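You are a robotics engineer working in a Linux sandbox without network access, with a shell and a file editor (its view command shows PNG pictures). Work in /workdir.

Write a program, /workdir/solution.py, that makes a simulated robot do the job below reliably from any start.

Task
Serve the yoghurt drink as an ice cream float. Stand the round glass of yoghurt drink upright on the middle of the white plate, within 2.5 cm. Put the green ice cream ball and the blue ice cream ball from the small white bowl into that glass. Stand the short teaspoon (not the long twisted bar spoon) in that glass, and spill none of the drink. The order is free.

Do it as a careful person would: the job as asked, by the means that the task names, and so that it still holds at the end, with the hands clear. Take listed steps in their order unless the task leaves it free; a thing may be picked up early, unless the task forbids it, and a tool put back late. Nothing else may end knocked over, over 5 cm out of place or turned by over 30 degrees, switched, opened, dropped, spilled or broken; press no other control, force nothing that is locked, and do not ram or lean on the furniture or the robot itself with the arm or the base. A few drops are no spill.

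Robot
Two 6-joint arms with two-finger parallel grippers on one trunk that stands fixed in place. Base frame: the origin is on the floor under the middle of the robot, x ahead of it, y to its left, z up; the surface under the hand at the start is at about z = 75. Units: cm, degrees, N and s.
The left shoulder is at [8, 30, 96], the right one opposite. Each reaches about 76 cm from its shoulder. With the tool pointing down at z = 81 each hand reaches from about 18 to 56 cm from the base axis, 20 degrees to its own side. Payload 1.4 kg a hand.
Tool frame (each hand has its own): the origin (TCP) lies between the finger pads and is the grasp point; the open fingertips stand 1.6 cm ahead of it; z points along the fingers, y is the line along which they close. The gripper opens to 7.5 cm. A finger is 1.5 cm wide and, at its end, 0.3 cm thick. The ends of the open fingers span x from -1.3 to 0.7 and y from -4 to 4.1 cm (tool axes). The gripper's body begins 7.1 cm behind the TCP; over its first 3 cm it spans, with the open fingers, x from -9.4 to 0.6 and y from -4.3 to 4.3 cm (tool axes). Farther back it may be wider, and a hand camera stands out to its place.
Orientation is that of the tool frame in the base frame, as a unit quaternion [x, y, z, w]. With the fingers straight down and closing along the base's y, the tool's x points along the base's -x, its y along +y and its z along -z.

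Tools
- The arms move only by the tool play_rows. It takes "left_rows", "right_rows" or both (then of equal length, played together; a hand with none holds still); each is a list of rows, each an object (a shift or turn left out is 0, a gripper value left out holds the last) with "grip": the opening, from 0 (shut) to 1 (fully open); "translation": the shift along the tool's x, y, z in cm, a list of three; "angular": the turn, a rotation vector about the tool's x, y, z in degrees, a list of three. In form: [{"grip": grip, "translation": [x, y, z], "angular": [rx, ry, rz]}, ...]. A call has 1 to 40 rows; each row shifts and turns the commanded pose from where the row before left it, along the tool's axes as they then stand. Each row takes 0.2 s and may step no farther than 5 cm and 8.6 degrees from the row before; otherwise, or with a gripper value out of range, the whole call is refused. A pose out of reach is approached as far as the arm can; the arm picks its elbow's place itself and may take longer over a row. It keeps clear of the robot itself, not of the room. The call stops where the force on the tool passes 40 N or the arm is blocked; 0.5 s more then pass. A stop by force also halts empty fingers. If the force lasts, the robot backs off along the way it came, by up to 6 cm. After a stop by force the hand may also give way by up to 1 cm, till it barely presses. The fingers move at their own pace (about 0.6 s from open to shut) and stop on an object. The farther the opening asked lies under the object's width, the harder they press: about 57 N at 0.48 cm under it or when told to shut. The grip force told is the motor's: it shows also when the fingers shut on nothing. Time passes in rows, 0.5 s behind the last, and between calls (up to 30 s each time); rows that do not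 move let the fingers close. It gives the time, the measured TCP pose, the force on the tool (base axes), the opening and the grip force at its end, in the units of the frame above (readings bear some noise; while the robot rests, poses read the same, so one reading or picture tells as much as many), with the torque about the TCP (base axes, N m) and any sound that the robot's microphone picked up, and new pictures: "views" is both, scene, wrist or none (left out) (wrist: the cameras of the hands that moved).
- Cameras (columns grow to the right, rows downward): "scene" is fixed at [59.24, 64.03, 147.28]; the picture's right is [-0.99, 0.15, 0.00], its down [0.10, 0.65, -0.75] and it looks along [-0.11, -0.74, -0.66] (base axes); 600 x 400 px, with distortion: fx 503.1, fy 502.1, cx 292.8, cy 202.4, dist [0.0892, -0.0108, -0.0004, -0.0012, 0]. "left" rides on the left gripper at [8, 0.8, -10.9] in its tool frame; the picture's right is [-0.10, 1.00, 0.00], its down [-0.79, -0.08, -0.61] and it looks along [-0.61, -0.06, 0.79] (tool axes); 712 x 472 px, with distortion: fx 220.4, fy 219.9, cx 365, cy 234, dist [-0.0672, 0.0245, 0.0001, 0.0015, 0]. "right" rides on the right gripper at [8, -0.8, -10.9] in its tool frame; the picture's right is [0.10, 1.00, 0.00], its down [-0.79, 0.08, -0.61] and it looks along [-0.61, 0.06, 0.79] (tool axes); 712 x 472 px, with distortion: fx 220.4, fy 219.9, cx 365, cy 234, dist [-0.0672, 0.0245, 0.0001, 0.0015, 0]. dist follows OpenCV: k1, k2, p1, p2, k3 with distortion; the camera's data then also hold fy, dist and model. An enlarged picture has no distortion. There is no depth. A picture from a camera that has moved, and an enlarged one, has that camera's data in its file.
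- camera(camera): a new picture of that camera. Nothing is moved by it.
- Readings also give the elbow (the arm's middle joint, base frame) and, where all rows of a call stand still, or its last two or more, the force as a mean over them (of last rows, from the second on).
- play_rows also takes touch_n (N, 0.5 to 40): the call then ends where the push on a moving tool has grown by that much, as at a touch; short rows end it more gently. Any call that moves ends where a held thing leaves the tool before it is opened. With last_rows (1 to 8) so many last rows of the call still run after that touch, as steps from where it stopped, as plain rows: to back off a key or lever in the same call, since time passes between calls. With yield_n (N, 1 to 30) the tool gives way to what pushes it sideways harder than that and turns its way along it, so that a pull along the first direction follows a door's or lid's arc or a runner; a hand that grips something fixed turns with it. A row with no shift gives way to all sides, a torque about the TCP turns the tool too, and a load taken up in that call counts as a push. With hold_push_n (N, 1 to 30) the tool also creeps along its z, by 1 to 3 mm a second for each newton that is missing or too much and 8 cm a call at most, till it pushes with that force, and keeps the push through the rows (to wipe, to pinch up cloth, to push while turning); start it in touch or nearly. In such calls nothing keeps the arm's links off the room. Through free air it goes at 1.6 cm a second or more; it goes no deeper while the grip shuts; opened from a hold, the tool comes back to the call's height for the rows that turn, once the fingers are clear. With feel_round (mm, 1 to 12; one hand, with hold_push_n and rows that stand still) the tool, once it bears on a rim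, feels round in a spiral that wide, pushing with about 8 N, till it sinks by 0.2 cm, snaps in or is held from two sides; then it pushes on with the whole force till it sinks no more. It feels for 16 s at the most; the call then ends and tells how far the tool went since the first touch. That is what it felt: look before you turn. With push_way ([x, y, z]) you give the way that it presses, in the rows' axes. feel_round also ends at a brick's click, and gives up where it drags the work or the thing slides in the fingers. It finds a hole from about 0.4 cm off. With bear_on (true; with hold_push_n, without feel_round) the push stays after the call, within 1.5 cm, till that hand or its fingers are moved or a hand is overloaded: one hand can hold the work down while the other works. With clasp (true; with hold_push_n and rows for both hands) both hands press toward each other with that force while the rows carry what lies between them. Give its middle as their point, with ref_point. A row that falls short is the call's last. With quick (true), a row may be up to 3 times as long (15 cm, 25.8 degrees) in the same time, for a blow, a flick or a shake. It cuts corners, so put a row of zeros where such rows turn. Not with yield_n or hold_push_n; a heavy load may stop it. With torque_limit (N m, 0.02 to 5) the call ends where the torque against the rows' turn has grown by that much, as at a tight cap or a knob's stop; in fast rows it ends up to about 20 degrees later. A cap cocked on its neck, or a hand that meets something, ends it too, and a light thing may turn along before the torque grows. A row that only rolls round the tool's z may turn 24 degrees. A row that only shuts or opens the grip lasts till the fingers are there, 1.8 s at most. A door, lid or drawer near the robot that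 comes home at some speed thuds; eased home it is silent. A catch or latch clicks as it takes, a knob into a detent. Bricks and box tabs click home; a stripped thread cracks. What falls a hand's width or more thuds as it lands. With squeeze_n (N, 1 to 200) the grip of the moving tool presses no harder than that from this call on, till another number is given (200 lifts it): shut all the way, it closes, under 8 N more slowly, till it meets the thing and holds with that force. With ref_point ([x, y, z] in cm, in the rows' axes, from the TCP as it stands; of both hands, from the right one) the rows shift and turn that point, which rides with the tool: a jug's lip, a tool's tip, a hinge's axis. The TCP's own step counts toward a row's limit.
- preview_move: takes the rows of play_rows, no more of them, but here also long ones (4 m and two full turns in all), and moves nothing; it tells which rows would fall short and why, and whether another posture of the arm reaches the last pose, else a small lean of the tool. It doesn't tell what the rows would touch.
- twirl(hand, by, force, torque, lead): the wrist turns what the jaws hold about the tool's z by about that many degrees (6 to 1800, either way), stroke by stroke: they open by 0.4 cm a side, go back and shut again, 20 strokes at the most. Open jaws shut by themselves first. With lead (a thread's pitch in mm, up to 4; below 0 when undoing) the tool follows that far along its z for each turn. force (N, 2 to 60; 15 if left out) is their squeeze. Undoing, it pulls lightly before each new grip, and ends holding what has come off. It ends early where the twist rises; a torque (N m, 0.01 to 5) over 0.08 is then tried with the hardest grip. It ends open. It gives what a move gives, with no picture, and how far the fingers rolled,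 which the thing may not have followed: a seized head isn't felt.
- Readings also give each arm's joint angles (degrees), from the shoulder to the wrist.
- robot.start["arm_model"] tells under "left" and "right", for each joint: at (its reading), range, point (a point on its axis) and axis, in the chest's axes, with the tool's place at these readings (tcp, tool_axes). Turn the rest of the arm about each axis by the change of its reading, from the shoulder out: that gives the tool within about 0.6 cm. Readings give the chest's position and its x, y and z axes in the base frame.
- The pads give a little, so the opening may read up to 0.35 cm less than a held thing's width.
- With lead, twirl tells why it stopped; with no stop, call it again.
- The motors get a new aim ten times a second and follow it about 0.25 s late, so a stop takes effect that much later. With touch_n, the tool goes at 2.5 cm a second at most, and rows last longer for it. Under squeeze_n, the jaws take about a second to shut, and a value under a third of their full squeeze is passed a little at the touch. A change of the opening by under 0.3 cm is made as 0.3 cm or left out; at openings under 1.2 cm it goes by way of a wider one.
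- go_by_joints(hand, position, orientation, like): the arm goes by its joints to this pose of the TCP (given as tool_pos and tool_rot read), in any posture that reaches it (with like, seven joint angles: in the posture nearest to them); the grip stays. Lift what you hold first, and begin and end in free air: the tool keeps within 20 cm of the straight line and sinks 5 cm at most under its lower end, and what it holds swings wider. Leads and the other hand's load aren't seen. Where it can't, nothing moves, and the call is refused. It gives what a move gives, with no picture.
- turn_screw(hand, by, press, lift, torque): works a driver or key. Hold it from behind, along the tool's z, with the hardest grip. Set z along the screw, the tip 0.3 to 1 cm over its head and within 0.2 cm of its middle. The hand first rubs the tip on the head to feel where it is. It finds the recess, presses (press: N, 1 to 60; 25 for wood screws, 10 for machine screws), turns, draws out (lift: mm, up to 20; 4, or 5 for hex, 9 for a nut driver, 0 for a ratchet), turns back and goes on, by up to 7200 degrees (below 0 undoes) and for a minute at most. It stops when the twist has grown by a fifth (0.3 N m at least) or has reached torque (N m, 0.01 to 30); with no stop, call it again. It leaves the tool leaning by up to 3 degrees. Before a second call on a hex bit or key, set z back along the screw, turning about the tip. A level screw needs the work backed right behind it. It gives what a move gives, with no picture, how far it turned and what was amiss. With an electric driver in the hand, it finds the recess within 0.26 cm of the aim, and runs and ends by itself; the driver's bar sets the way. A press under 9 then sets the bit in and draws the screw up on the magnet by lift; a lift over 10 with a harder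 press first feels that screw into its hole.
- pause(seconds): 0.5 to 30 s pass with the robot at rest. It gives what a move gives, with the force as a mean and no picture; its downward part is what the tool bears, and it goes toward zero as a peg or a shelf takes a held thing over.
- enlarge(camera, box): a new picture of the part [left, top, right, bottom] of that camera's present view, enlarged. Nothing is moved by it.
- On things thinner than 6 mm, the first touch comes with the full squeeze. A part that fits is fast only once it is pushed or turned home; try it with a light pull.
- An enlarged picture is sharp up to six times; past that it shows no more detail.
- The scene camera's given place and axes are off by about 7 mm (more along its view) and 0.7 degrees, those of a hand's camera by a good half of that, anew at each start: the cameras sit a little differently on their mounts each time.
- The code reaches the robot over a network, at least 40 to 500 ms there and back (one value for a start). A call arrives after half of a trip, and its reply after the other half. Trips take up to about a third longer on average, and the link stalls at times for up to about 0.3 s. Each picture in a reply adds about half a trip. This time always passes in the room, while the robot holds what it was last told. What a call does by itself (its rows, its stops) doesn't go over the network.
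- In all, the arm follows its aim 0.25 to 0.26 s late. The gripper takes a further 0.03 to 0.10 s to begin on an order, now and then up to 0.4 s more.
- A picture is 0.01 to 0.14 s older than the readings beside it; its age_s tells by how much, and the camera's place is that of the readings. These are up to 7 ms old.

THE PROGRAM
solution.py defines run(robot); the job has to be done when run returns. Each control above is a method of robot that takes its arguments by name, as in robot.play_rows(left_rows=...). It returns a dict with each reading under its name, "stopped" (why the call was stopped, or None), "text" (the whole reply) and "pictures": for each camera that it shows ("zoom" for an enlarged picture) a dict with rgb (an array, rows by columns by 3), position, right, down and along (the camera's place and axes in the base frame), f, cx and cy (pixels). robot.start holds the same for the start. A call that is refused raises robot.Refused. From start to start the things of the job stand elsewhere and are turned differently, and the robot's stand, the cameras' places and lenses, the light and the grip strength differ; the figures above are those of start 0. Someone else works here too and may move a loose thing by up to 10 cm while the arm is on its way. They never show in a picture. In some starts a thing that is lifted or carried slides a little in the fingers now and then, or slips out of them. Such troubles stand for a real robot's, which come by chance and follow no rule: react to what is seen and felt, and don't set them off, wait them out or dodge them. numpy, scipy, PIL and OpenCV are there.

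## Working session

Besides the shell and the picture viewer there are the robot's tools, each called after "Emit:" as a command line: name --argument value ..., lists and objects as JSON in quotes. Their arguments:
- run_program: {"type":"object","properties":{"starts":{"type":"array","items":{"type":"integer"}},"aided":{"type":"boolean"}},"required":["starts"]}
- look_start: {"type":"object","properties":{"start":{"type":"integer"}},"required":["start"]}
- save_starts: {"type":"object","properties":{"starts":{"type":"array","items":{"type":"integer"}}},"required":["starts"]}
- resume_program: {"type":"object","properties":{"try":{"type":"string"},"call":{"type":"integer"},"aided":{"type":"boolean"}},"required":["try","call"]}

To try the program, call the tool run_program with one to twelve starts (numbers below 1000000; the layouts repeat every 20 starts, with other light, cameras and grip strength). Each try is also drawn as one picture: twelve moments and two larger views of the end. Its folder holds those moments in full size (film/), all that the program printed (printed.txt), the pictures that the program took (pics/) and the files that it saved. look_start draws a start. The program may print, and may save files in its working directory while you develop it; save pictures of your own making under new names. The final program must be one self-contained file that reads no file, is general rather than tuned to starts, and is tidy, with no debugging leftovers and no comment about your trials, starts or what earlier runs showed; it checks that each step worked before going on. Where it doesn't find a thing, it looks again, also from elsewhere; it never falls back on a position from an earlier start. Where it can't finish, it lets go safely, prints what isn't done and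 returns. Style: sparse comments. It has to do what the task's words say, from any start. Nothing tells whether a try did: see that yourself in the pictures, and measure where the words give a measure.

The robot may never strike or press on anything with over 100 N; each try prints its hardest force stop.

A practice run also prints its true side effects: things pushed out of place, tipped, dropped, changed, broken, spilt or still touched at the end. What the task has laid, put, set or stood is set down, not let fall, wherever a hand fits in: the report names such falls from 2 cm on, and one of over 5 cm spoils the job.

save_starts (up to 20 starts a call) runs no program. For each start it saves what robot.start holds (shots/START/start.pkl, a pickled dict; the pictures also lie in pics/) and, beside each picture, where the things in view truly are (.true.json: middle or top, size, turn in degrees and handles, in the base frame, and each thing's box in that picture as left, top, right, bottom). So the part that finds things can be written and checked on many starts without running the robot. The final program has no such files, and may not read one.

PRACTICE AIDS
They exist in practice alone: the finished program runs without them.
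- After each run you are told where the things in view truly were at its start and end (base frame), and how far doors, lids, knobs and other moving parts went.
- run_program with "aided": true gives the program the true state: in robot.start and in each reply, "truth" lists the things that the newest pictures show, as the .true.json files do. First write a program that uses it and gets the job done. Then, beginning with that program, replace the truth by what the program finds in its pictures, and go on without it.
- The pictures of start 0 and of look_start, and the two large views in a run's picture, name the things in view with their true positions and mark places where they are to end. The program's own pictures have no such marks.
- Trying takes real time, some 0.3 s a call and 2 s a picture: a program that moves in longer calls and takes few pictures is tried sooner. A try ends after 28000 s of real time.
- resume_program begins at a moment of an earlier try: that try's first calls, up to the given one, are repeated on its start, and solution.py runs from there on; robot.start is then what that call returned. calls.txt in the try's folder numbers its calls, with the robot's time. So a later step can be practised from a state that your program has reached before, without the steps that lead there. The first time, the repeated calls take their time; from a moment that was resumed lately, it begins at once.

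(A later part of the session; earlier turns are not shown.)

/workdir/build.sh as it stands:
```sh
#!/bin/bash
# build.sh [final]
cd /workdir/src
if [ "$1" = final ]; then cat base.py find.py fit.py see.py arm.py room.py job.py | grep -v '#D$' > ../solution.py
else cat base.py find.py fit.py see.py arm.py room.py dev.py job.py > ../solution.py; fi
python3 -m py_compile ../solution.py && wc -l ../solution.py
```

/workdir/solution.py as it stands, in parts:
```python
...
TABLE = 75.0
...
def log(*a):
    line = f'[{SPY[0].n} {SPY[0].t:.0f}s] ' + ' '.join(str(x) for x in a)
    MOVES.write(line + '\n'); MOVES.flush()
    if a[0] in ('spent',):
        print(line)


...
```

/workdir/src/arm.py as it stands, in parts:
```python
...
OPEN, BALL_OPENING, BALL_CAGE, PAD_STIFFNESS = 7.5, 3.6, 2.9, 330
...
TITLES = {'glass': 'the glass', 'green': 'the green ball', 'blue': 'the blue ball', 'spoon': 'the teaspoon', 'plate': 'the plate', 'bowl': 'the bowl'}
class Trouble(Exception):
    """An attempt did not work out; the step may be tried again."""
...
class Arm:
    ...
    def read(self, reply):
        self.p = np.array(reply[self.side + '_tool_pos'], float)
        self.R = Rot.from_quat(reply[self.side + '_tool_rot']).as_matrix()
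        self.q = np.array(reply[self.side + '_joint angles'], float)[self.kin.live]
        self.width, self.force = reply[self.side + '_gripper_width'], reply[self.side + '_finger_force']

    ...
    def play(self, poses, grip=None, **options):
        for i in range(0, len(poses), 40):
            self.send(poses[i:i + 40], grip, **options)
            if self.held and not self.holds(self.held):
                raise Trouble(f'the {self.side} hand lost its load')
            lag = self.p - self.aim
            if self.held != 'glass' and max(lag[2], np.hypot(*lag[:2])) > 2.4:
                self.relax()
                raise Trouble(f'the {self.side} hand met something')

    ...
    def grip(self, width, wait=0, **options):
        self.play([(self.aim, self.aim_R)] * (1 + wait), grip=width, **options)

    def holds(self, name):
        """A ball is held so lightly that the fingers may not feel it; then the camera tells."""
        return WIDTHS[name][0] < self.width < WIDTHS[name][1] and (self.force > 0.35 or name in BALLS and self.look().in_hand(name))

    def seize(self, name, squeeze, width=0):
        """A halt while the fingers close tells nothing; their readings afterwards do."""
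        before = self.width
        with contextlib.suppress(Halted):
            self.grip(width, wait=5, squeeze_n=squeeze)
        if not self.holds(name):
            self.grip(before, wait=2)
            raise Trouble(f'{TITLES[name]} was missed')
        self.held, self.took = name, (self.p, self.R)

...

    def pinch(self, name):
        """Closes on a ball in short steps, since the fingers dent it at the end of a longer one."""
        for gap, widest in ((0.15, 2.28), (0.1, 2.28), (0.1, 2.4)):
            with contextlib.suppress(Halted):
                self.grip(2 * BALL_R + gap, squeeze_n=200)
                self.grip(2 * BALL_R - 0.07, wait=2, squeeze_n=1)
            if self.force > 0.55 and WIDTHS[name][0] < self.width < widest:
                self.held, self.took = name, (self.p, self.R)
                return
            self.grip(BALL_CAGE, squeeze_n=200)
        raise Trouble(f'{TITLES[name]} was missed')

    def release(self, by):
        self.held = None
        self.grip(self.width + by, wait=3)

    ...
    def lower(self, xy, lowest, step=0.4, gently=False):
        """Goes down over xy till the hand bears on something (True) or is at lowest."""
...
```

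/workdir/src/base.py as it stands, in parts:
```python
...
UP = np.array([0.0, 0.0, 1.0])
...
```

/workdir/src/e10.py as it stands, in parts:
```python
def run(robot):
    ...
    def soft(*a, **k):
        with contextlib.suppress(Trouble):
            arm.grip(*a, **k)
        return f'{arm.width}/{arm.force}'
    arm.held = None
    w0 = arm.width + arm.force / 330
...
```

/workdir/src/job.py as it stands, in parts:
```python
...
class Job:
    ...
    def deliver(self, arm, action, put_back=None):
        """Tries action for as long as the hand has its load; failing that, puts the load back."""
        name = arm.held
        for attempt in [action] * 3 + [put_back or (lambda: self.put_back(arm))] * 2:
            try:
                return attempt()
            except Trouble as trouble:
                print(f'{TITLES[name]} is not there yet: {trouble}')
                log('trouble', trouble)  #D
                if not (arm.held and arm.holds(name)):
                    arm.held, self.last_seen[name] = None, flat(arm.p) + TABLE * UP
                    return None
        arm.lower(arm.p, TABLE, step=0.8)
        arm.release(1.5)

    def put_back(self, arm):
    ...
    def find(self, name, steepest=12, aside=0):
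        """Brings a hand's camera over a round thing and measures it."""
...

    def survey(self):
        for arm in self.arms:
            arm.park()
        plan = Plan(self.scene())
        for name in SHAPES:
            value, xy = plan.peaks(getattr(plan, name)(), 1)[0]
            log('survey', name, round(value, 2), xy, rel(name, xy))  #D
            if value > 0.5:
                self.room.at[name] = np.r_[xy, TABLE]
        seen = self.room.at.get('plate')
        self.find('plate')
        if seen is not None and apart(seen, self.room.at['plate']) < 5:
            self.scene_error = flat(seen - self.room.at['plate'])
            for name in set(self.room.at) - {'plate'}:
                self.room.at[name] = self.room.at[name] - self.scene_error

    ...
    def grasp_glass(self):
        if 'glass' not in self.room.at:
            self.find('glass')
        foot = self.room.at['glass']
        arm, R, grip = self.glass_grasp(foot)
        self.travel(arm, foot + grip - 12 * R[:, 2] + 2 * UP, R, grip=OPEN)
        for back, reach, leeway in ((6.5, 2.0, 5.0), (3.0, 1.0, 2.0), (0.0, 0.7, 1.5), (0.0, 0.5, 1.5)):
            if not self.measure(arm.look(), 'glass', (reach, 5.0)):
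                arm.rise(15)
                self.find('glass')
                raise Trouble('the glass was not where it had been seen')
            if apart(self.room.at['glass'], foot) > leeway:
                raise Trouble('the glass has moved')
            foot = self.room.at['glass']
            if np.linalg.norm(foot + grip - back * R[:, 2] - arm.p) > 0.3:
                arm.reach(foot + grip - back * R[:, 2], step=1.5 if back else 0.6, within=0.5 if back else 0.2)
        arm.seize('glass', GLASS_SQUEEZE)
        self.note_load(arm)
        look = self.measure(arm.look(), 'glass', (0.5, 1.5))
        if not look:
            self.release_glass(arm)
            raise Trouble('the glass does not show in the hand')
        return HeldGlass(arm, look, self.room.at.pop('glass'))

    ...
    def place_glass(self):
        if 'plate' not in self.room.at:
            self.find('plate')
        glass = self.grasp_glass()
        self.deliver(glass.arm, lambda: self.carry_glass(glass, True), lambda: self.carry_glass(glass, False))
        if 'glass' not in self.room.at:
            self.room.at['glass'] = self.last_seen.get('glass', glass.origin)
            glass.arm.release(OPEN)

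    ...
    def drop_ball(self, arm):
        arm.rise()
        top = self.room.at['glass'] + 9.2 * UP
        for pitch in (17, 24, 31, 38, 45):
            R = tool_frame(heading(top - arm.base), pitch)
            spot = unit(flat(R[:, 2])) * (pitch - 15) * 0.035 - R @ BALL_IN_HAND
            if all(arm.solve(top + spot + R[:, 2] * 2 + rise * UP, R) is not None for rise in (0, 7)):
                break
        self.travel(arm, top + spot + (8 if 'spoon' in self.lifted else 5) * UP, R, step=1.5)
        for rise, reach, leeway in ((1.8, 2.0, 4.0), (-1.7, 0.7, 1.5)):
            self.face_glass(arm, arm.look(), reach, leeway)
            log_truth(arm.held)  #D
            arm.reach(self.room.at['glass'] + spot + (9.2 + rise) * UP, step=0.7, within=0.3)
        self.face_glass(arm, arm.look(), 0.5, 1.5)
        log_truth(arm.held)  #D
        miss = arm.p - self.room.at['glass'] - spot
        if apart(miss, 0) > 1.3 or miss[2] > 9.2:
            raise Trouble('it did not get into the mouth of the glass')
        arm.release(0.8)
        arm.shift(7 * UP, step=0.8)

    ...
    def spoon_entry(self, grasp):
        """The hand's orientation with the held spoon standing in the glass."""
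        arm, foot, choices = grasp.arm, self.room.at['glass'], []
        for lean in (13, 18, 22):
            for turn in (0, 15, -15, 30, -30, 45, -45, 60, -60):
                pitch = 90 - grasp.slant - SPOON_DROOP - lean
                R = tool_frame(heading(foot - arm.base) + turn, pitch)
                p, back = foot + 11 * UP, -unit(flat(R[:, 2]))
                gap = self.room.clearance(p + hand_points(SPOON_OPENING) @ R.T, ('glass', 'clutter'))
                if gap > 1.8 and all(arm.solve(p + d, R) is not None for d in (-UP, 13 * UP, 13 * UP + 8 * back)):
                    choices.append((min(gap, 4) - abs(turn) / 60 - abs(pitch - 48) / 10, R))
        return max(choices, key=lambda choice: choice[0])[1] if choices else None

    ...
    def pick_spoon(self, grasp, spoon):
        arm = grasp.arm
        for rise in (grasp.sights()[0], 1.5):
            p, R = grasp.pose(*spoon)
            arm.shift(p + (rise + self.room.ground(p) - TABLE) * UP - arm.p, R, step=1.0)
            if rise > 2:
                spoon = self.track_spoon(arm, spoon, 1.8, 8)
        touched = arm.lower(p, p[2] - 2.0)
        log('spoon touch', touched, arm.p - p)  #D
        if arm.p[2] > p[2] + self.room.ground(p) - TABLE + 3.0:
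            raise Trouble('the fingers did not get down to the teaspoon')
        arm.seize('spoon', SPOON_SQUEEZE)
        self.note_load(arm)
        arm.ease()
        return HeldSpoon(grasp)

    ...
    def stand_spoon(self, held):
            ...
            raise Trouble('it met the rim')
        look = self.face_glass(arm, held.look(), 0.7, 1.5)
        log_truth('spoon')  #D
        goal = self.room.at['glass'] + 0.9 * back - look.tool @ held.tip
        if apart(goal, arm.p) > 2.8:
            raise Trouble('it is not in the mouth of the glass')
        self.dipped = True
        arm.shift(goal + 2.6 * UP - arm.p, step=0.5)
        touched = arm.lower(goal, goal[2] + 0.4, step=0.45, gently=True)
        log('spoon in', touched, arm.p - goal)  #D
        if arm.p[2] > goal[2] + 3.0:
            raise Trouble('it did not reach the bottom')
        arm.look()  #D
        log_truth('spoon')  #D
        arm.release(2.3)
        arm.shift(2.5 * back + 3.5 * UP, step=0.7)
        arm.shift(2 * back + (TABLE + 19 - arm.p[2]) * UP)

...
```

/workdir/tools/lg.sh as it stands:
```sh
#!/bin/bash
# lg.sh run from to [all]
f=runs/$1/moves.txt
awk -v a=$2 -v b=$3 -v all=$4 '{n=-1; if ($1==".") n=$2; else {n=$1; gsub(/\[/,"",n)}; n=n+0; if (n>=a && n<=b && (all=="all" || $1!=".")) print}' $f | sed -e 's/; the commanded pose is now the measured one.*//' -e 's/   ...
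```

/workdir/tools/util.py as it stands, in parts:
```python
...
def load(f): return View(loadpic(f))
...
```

```bash
cd /workdir; W=150 tools/lg.sh 038_start42 82 150 | grep -v "fit green" | head -40; for s in 57 58 59 40 41 42 52 54; do echo -n "$s: "; grep -h -A3 "at ball" runs/038_start$s/moves.txt | grep -o "n=3 .* w=2\.[0-4].*" | grep -o "w=.*" | tr '\n' ' '; echo; done;  for s in 48 50 51 53 55 56; do echo -n "$s: "; grep -h -A9 "at ball" runs/036_start$s/moves.txt | grep -o "n=3 .* w=[12]\.[0-4].*" | grep -o "w=.*" | tr '\n' ' '; echo; done
```

```text
[82 122s] fit glass [26.77 -5.49 76.12] tilt [-1. 1.9] score 0.61 d=[ 0.07 -1.09 0.52] tcp [23.45 -8.47 92.89]
[82 122s] afloat [0.98, 0.0] ['glass', 'green']
[82 122s] fit plate [26.79 -5.78 75.48] tilt [0.6 0.2] score 0.76 d=[-0.01 -0.98 0.48] tcp [23.45 -8.47 92.89]
[82 122s] off the middle [-0.01 0.29 0.65]
[84 126s] fit bowl [ 33.66 -24.78 75.43] tilt [ 1.3 -0.3] score 0.58 d=[-0.34 -0.78 0.43] tcp [ 30.95 -24.88 90.48]
[84 126s] fit blue [ 34.62 -22.76 77.15] tilt [0. 0.] score 0.86 0.82 d=[-0.38 -0.76 0.45] tcp [ 30.95 -24.88 90.48]
[84 126s] ball grasp right 0.23 z [ 0.13 0.22 -0.97] x [-0.49 -0.83 -0.26] tilt -0.0
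[86 130s] fit bowl [ 33.82 -24.74 75.63] tilt [1.2 2.1] score 0.6 d=[-0.18 -0.74 0.63] tcp [ 34.16 -23.22 88.03]
[86 130s] fit blue [ 34.62 -22.83 77.33] tilt [0. 0.] score 0.75 0.71 d=[-0.38 -0.83 0.63] tcp [ 34.16 -23.22 88.03]
[88 133s] fit bowl [ 33.92 -24.65 75.54] tilt [-0. 1.9] score 0.54 d=[-0.08 -0.65 0.54] tcp [ 34.87 -22.84 81.79]
[88 133s] fit blue [ 34.79 -22.85 77.26] tilt [0. 0.] score 0.62 0.71 d=[-0.21 -0.85 0.56] tcp [ 34.87 -22.84 81.79]
[92 139s] at ball [0.1 0.04 0.66]
[95 142s] at ball [-0.01 -0.04 0.14]
[104 152s] trouble the blue ball was missed
[107 157s] fit bowl [ 33.6 -24.72 75.48] tilt [ 2. -0.2] score 0.57 d=[-0.4 -0.72 0.48] tcp [ 30.85 -24.96 90.17]
[107 157s] fit blue [ 34.83 -22.45 77.19] tilt [0. 0.] score 0.78 0.85 d=[-0.37 -0.75 0.49] tcp [ 30.85 -24.96 90.17]
[107 157s] ball grasp right -0.55 z [ 0.32 0.55 -0.77] x [-0.39 -0.66 -0.64] tilt 0.0
[109 162s] fit bowl [ 33.66 -25.09 75.15] tilt [2. 1.9] score 0.51 d=[-0.34 -1.09 0.15] tcp [ 34.42 -22.89 87.79]
[109 162s] fit bowl [ 33.67 -25.1 75.15] tilt [1.9 1.9] score 0.51 d=[-0.33 -1.1 0.15] tcp [ 34.42 -22.89 87.79]
[109 162s] fit blue [ 34.7 -22.85 76.85] tilt [0. 0.] score 0.7 0.75 d=[-0.5 -1.15 0.15] tcp [ 34.42 -22.89 87.79]
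[111 166s] fit bowl [ 33.86 -24.92 75.03] tilt [1.7 0.4] score 0.55 d=[-0.14 -0.92 0.03] tcp [ 34.65 -23.55 80.99]
[111 166s] fit blue [ 34.96 -22.86 76.76] tilt [0. 0.] score 0.73 0.67 d=[-0.24 -1.16 0.06] tcp [ 34.65 -23.55 80.99]
[115 171s] at ball [-0.17 -0.05 0.78]
[119 175s] at ball [-0.21 -0.01 0.05]
[128 185s] trouble the blue ball was missed
[131 190s] fit bowl [ 33.62 -24.66 75.37] tilt [ 1.5 -0.1] score 0.6 d=[-0.38 -0.66 0.37] tcp [ 30.65 -25.49 89.69]
[131 190s] fit blue [ 34.73 -22.27 77.08] tilt [0. 0.] score 0.83 0.82 d=[-0.47 -0.67 0.38] tcp [ 30.65 -25.49 89.69]
[131 190s] ball grasp right -0.56 z [ 0.09 0.15 -0.98] x [0.33 0.93 0.17] tilt 0.03
[133 198s] fit bowl [ 33.91 -24.08 75.44] tilt [-0. -1.6] score 0.6 d=[-0.09 -0.08 0.44] tcp [ 34.7 -22.4 88.11]
[133 198s] fit blue [ 35.13 -21.63 77.14] tilt [0. 0.] score 0.78 0.72 d=[-0.07 -0.03 0.44] tcp [ 34.7 -22.4 88.11]
[135 200s] fit bowl [ 33.72 -23.54 75.45] tilt [ 1. -0.3] score 0.55 d=[-0.28 0.46 0.45] tcp [ 35.09 -21.9 81.26]
[135 200s] fit blue [ 34.83 -21.16 77.16] tilt [0. 0.] score 0.66 0.71 d=[-0.37 0.44 0.46] tcp [ 35.09 -21.9 81.26]
[139 206s] at ball [0.1 0.02 0.77]
[143 210s] at ball [ 0.05 -0.05 0.04]
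[148 222s] fit glass [26.77 -5.07 76.29] tilt [-0.5 2.3] score 0.64 d=[ 0.07 -0.67 0.69] tcp [26.45 -5.78 91.28]
[148 222s] TRUE blue [26.8, -5.3, 89.7] yaw 61.0 tilt 66 [88.1, 91.4]
57: w=2.2 1.0   w=2.28 0.4   
58: w=2.21 0.7   w=2.3 0.5   
59: w=2.27 0.7   w=2.2 1.0   
40: w=2.2 0.7   w=2.27 0.2   
41: w=2.3 0.2   w=2.18 1.0   
42: w=2.3 0.1   w=2.2 0.2   w=2.3 0.0   w=2.21 0.9   
52: w=2.23 0.9   w=2.17 1.3   
54: w=2.22 0.5   w=2.22 0.4   
48: w=2.2 0.9   w=2.25 0.7   
50: w=2.3 0.4   w=2.22 0.8   w=2.21 0.6   
51: w=2.3 0.6   w=2.15 1.6   w=2.3 0.4   w=2.23 1.4   
53: w=2.22 1.2   w=2.28 0.5   w=2.15 1.6   
55: w=2.22 0.6   w=2.26 0.9   
56: w=2.22 1.1   w=2.21 1.0   
```

```bash
cd /workdir; python3 - <<'E'
s=open('src/arm.py').read()
old=s[s.index("    def seize(self"):s.index("    def pinch(self")]
new='''    def seize(self, name, squeeze):
        """A halt while the fingers close tells nothing; their readings afterwards do."""
        before, self.held = self.width, None
        with contextlib.suppress(Halted):
            self.grip(0, wait=5, squeeze_n=squeeze)
        if not self.holds(name):
            self.grip(before, wait=2)
            raise Trouble(f'{TITLES[name]} was missed')
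        self.held, self.took = name, (self.p, self.R)

    def ease(self):
        """Grips anew, by position, till the fingers press moderately: a squeeze limit alone is loose on thin things."""
        name, width, self.held = self.held, self.width + self.force / PAD_STIFFNESS, None
        with contextlib.suppress(Halted):
            for _ in range(3):
                if self.force > 22:
                    self.grip(width + 0.45, wait=1, squeeze_n=200)
                    self.grip(max(width - 0.14, 0), wait=4)
        self.seize(name, max(self.force, 8))

'''
s=s.replace(old,new)
open('src/arm.py','w').write(s)
E
grep -h "trouble" runs/0[23]*/moves.txt | sed -e 's/.*trouble //' -e 's/row [0-9]*//' | cut -c1-70 | sort | uniq -c | sort -rn
for s in 036_start50 036_start51; do grep -B4 "not where it was" runs/$s/moves.txt | grep -v "^ *\." | cut -c1-150; grep "fit spoon" runs/$s/moves.txt | cut -c1-120; done
```

```text
     10 the left arm halted: stopped in  (left hand): the held thing left the 
      9 over
      4 the right hand lost its load
      4 the green ball was missed
      4 the fingers did not get round the green ball
      4 the blue ball was missed
      3 the teaspoon was missed
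      3 the teaspoon is not where it was
      2 the right arm halted: stopped in  (right hand): the held thing left th
      1 the fingers did not get round the blue ball
      1 it met the rim
[157 330s] fit spoon [43.85 28.35 75.  ] 170 score 0.01 d=[-3.05  7.15  0.3 ] 8 tcp [45.79 27.16 80.21]
[157 330s] fit spoon [32.35 14.47 75.  ] 156 score 0.0 d=[-14.55  -6.73   0.3 ] -6 tcp [45.79 27.16 80.21]
[157 330s] fit spoon [32.35 20.47 75.  ] 156 score 0.0 d=[-14.55  -0.73   0.3 ] -6 tcp [45.79 27.16 80.21]
[157 330s] trouble the teaspoon is not where it was
[151 315s] fit spoon [45.9 27.4 75. ] 162 score 0.63 d=[1.3 0.3 0. ] -3 tcp [ 38.25  27.33 101.15]
[155 326s] fit spoon [45.15 27.27 75.  ] 164 score 0.68 d=[0.55 0.17 0.  ] 0 tcp [46.33 27.29 86.92]
[157 330s] fit spoon [43.85 28.35 75.  ] 170 score 0.01 d=[-3.05  7.15  0.3 ] 8 tcp [45.79 27.16 80.21]
[157 330s] fit spoon [32.35 14.47 75.  ] 156 score 0.0 d=[-14.55  -6.73   0.3 ] -6 tcp [45.79 27.16 80.21]
[157 330s] fit spoon [32.35 20.47 75.  ] 156 score 0.0 d=[-14.55  -0.73   0.3 ] -6 tcp [45.79 27.16 80.21]
[160 336s] fit spoon [47.65 21.4  75.  ] 168 score 0.59 d=[0.75 0.2  0.3 ] 6 tcp [41.73 27.5  91.53]
[164 347s] fit spoon [47.52 21.15 75.  ] 166 score 0.64 d=[ 0.62 -0.05  0.3 ] 4 tcp [47.67 21.39 85.93]
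[166 352s] fit spoon [47.85 21.35 75.  ] 158 score 0.64 d=[0.95 0.15 0.3 ] -4 tcp [48.   21.1  80.96]
[191 400s] fit spoon [47.52 23.27 75.  ] 84 score 0.83 d=[1.32 0.67 0.3 ] -3 tcp [44.08 21.69 93.11]
[195 413s] fit spoon [46.9 21.9 75. ] 84 score 0.82 d=[ 0.7 -0.7  0.3] -3 tcp [47.25 19.16 87.03]
[197 417s] fit spoon [46.85 21.72 75.  ] 83 score 0.78 d=[ 0.65 -0.88  0.3 ] -4 tcp [46.57 17.92 80.37]
[176 283s] spoon plan left (-3.9, 25, 1, 0) False True
[178 286s] fit spoon [13.62 -6.18 75.  ] -97 score 0.0 d=[-12.68 -12.88   0.3 ] 7 tcp [27.43 10.48 80.56]
[178 286s] fit spoon [13.62 -0.18 75.  ] -95 score 0.0 d=[-12.68  -6.88   0.3 ] 9 tcp [27.43 10.48 80.56]
[178 286s] trouble the teaspoon is not where it was
[145 229s] fit spoon [21.92 -2.01 75.  ] -84 score 0.78 d=[ 0.12 -0.41  0.  ] 1 tcp [22.38  3.54 92.02]
[149 238s] fit spoon [21.92 -2.76 75.  ] -84 score 0.71 d=[ 0.12 -1.16  0.  ] 1 tcp [21.49  0.09 85.97]
[151 242s] fit spoon [21.87 -3.06 75.  ] -85 score 0.59 d=[ 0.07 -1.46  0.  ] 0 tcp [22.2  -0.71 80.4 ]
[172 272s] fit spoon [26.54  6.62 75.  ] -102 score 0.81 d=[ 0.24 -0.08  0.3 ] 2 tcp [23.55  7.83 93.39]
[176 283s] fit spoon [26.42  6.62 75.  ] -102 score 0.82 d=[ 0.12 -0.08  0.3 ] 2 tcp [26.98 10.43 86.55]
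[178 286s] fit spoon [13.62 -6.18 75.  ] -97 score 0.0 d=[-12.68 -12.88   0.3 ] 7 tcp [27.43 10.48 80.56]
[178 286s] fit spoon [13.62 -0.18 75.  ] -95 score 0.0 d=[-12.68  -6.88   0.3 ] 9 tcp [27.43 10.48 80.56]
[193 321s] fit spoon [26.04 11.37 75.  ] -108 score 0.81 d=[-0.26  4.67  0.3 ] -4 tcp [24.77  3.38 93.59]
[200 342s] fit spoon [26.29  7.24 75.  ] -103 score 0.82 d=[-0.01  0.54  0.3 ] 1 tcp [26.89 14.97 86.79]
[202 345s] fit spoon [26.12  6.57 75.  ] -103 score 0.81 d=[-0.18 -0.13  0.3 ] 1 tcp [27.19 10.9  80.42]
[233 409s] fit spoon [25.6  11.95 75.  ] -96 score 0.82 d=[0.5  0.35 0.3 ] 4 tcp [24.17 13.09 93.59]
[237 421s] fit spoon [25.23 11.95 75.  ] -98 score 0.83 d=[0.12 0.35 0.3 ] 2 tcp [25.95 15.93 86.63]
[239 424s] fit spoon [25.05 11.64 75.  ] -98 score 0.8 d=[-0.05  0.04  0.3 ] 2 tcp [26.01 15.9  80.42]
```

```bash
cd /workdir; ls runs/038_start57; cat > /tmp/mv.py <<'E'
import glob,pickle,numpy as np,os
n=0
for f in sorted(glob.glob('runs/*/fits.pkl')):
    try: F=pickle.load(open(f,'rb'))
    except Exception as e: continue
    if not F or not any(F[-1]['truth'].values()): continue
    n+=1
    prev={}
    for e in F:
        for k,t in e['truth'].items():
            if not t: continue
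            c=np.array(t['centre'])
            if k in prev:
                c0,tcp0,n0=prev[k]
                d=np.linalg.norm(c-c0)
                if d>2 and abs(c[2]-c0[2])<0.15 and (k in('plate','bowl') or e['n']-n0<=4) and not (k=='glass' and c[2]>79.7) and not (k=='spoon' and c[2]>76) and not (k in('green','blue') and c[2]>77):
                    print(f.split('/')[1],k,n0,e['n'],c0,c,'dist',np.linalg.norm(tcp0-c0).round(1),np.linalg.norm(e['tcp']-c0).round(1))
            prev[k]=(c,e['tcp'],e['n'])
print(n)
E
python3 /tmp/mv.py | cut -c1-140
```

```text
calls.txt
clutter121.pkl
film
film.png
fits.pkl
moves.txt
pics
printed.txt
solution.py
010_start4 spoon 108 110 [25.3 13.3 75.7] [19.9  6.1 75.7] dist 11.9 6.0
011_start2 spoon 125 127 [42.2 17.7 75.7] [42.5 11.7 75.7] dist 11.3 4.9
013_start13 spoon 197 199 [38.5 32.  75.7] [29.9 32.5 75.7] dist 11.3 4.5
013_start14 spoon 156 158 [24.2 15.3 75.7] [17.4 13.5 75.7] dist 12.2 6.4
015_start9 spoon 120 122 [24.7 15.3 75.7] [23.7  7.2 75.7] dist 11.9 6.3
025_start2 spoon 17 19 [42.2 17.7 75.7] [38.3 10.  75.7] dist 11.5 4.8
025_start9 spoon 18 20 [24.7 15.3 75.7] [33.6 20.  75.7] dist 11.9 6.3
026_start14 spoon 16 18 [24.2 15.3 75.7] [17.3  8.8 75.7] dist 12.0 6.3
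026_start2 spoon 172 174 [42.2 16.1 75.7] [34.  18.4 75.7] dist 11.6 7.6
027_start21 spoon 113 115 [40.9  9.7 75.7] [47.5  9.3 75.7] dist 11.8 5.3
027_start29 blue 97 101 [59.2 -0.4 76.7] [56.8 -4.4 76.7] dist 6.8 14.1
036_start50 spoon 155 157 [44.6 27.1 75.7] [46.9 21.2 75.7] dist 11.4 4.7
76
```

```bash
cd /workdir; ./build.sh final; cat > /tmp/unused.py <<'E'
import ast,collections,re
src=open('solution.py').read(); t=ast.parse(src)
words=collections.Counter(re.findall(r'[A-Za-z_]\w*',src))
for n in ast.walk(t):
    if isinstance(n,(ast.FunctionDef,ast.ClassDef)) and words[n.name]<2: print('def',n.name)
    if isinstance(n,ast.alias) and words[(n.asname or n.name).split('.')[0]]<2: print('import',n.name)
    if isinstance(n,ast.Attribute) and isinstance(n.ctx,ast.Store) and words[n.attr]<2: print('attr',n.attr)
for n in t.body:
    if isinstance(n,ast.Assign):
        for x in ast.walk(n.targets[0]):
            if isinstance(x,ast.Name) and words[x.id]<2: print('const',x.id)
for f in ast.walk(t):
    if isinstance(f,ast.FunctionDef):
        loads={x.id for x in ast.walk(f) if isinstance(x,ast.Name) and isinstance(x.ctx,ast.Load)}
        for x in ast.walk(f):
            if isinstance(x,ast.Name) and isinstance(x.ctx,ast.Store) and x.id not in loads and x.id!='_': print('local',f.name,x.id)
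        for a in f.args.args:
            if a.arg not in loads and a.arg not in('self','cls'): print('arg',f.name,a.arg)
print(max(len(l) for l in src.split('\n')), sum(len(l)>150 for l in src.split('\n')))
E
python3 /tmp/unused.py; grep -n "log\b\|log_\|keep(\|Spy\|#" solution.py | cut -c1-140; head -12 solution.py
```

```text
1566 ../solution.py
arg plate_outline eye
arg bowl_outline eye
local pick_spoon touched
local stand_spoon touched
151 1
121:    r, g, b = np.log(rgb.astype(np.float32) + 12).transpose(2, 0, 1)
366:# An outline's rows hold: place, tangent, outward direction, the step expected there, and whether it shows.
996:    # Finding things
1087:    # The glass
1225:    # The balls
1346:    # The spoon
1505:    # The whole job
import contextlib
import copy
import itertools
from typing import NamedTuple

import numpy as np
import cv2
from scipy.ndimage import distance_transform_edt, map_coordinates
from scipy.spatial.transform import Rotation as Rot

UP = np.array([0.0, 0.0, 1.0])
```

```bash
cd /workdir; python3 - <<'E'
def sub(path, pairs):
    s=open(path).read()
    for a,b in pairs:
        assert s.count(a)==1,(a,s.count(a))
        s=s.replace(a,b)
    open(path,'w').write(s)
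sub('src/job.py',[
("""        touched = arm.lower(p, p[2] - 2.0)
        log('spoon touch', touched, arm.p - p)  #D
""","""        arm.lower(p, p[2] - 2.0)
        log('spoon touch', arm.p - p)  #D
"""),
("""        touched = arm.lower(goal, goal[2] + 0.4, step=0.45, gently=True)
        log('spoon in', touched, arm.p - goal)  #D
""","""        arm.lower(goal, goal[2] + 0.4, step=0.45, gently=True)
        log('spoon in', arm.p - goal)  #D
"""),
("""        arm.lower(arm.p, TABLE, step=0.8)
        arm.release(1.5)
""","""        with contextlib.suppress(Trouble):
            arm.lower(arm.p, TABLE, step=0.8)
        arm.release(1.5)
"""),
("""    def survey(self):
""","""    def where(self, name):
        if name not in self.room.at:
            self.find(name)
        return self.room.at[name]

    def survey(self):
"""),
("""        if 'glass' not in self.room.at:
            self.find('glass')
        foot = self.room.at['glass']
        arm, R, grip""","""        foot = self.where('glass')
        arm, R, grip"""),
("""        if 'plate' not in self.room.at:
            self.find('plate')
        glass = self.grasp_glass()""","""        self.where('plate')
        glass = self.grasp_glass()"""),
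("top = self.room.at['glass'] + 9.2 * UP","top = self.where('glass') + 9.2 * UP"),
("arm, foot, choices = grasp.arm, self.room.at['glass'], []","arm, foot, choices = grasp.arm, self.where('glass'), []"),
])
sub('src/arm.py',[
("""            if self.held and not self.holds(self.held):
                raise""","""            if self.held and not self.holds(self.held):
                self.held = None
                raise"""),
])
s=open('src/base.py').read()
s='''"""Serves the yoghurt drink as an ice cream float: the glass onto the plate, then both balls and the teaspoon into it.

Things are found in the pictures by their shape and colour, and measured anew by the hand's camera as it closes in.
Lengths are in cm, in the base frame.
"""
'''+s
open('src/base.py','w').write(s)
E
./build.sh final; python3 /tmp/unused.py; mkdir -p bak/v7; cp src/{base,find,fit,see,arm,room,dev,job}.py bak/v7/; cp solution.py bak/v7/final.py
```

```text
1575 ../solution.py
arg plate_outline eye
arg bowl_outline eye
151 1
```

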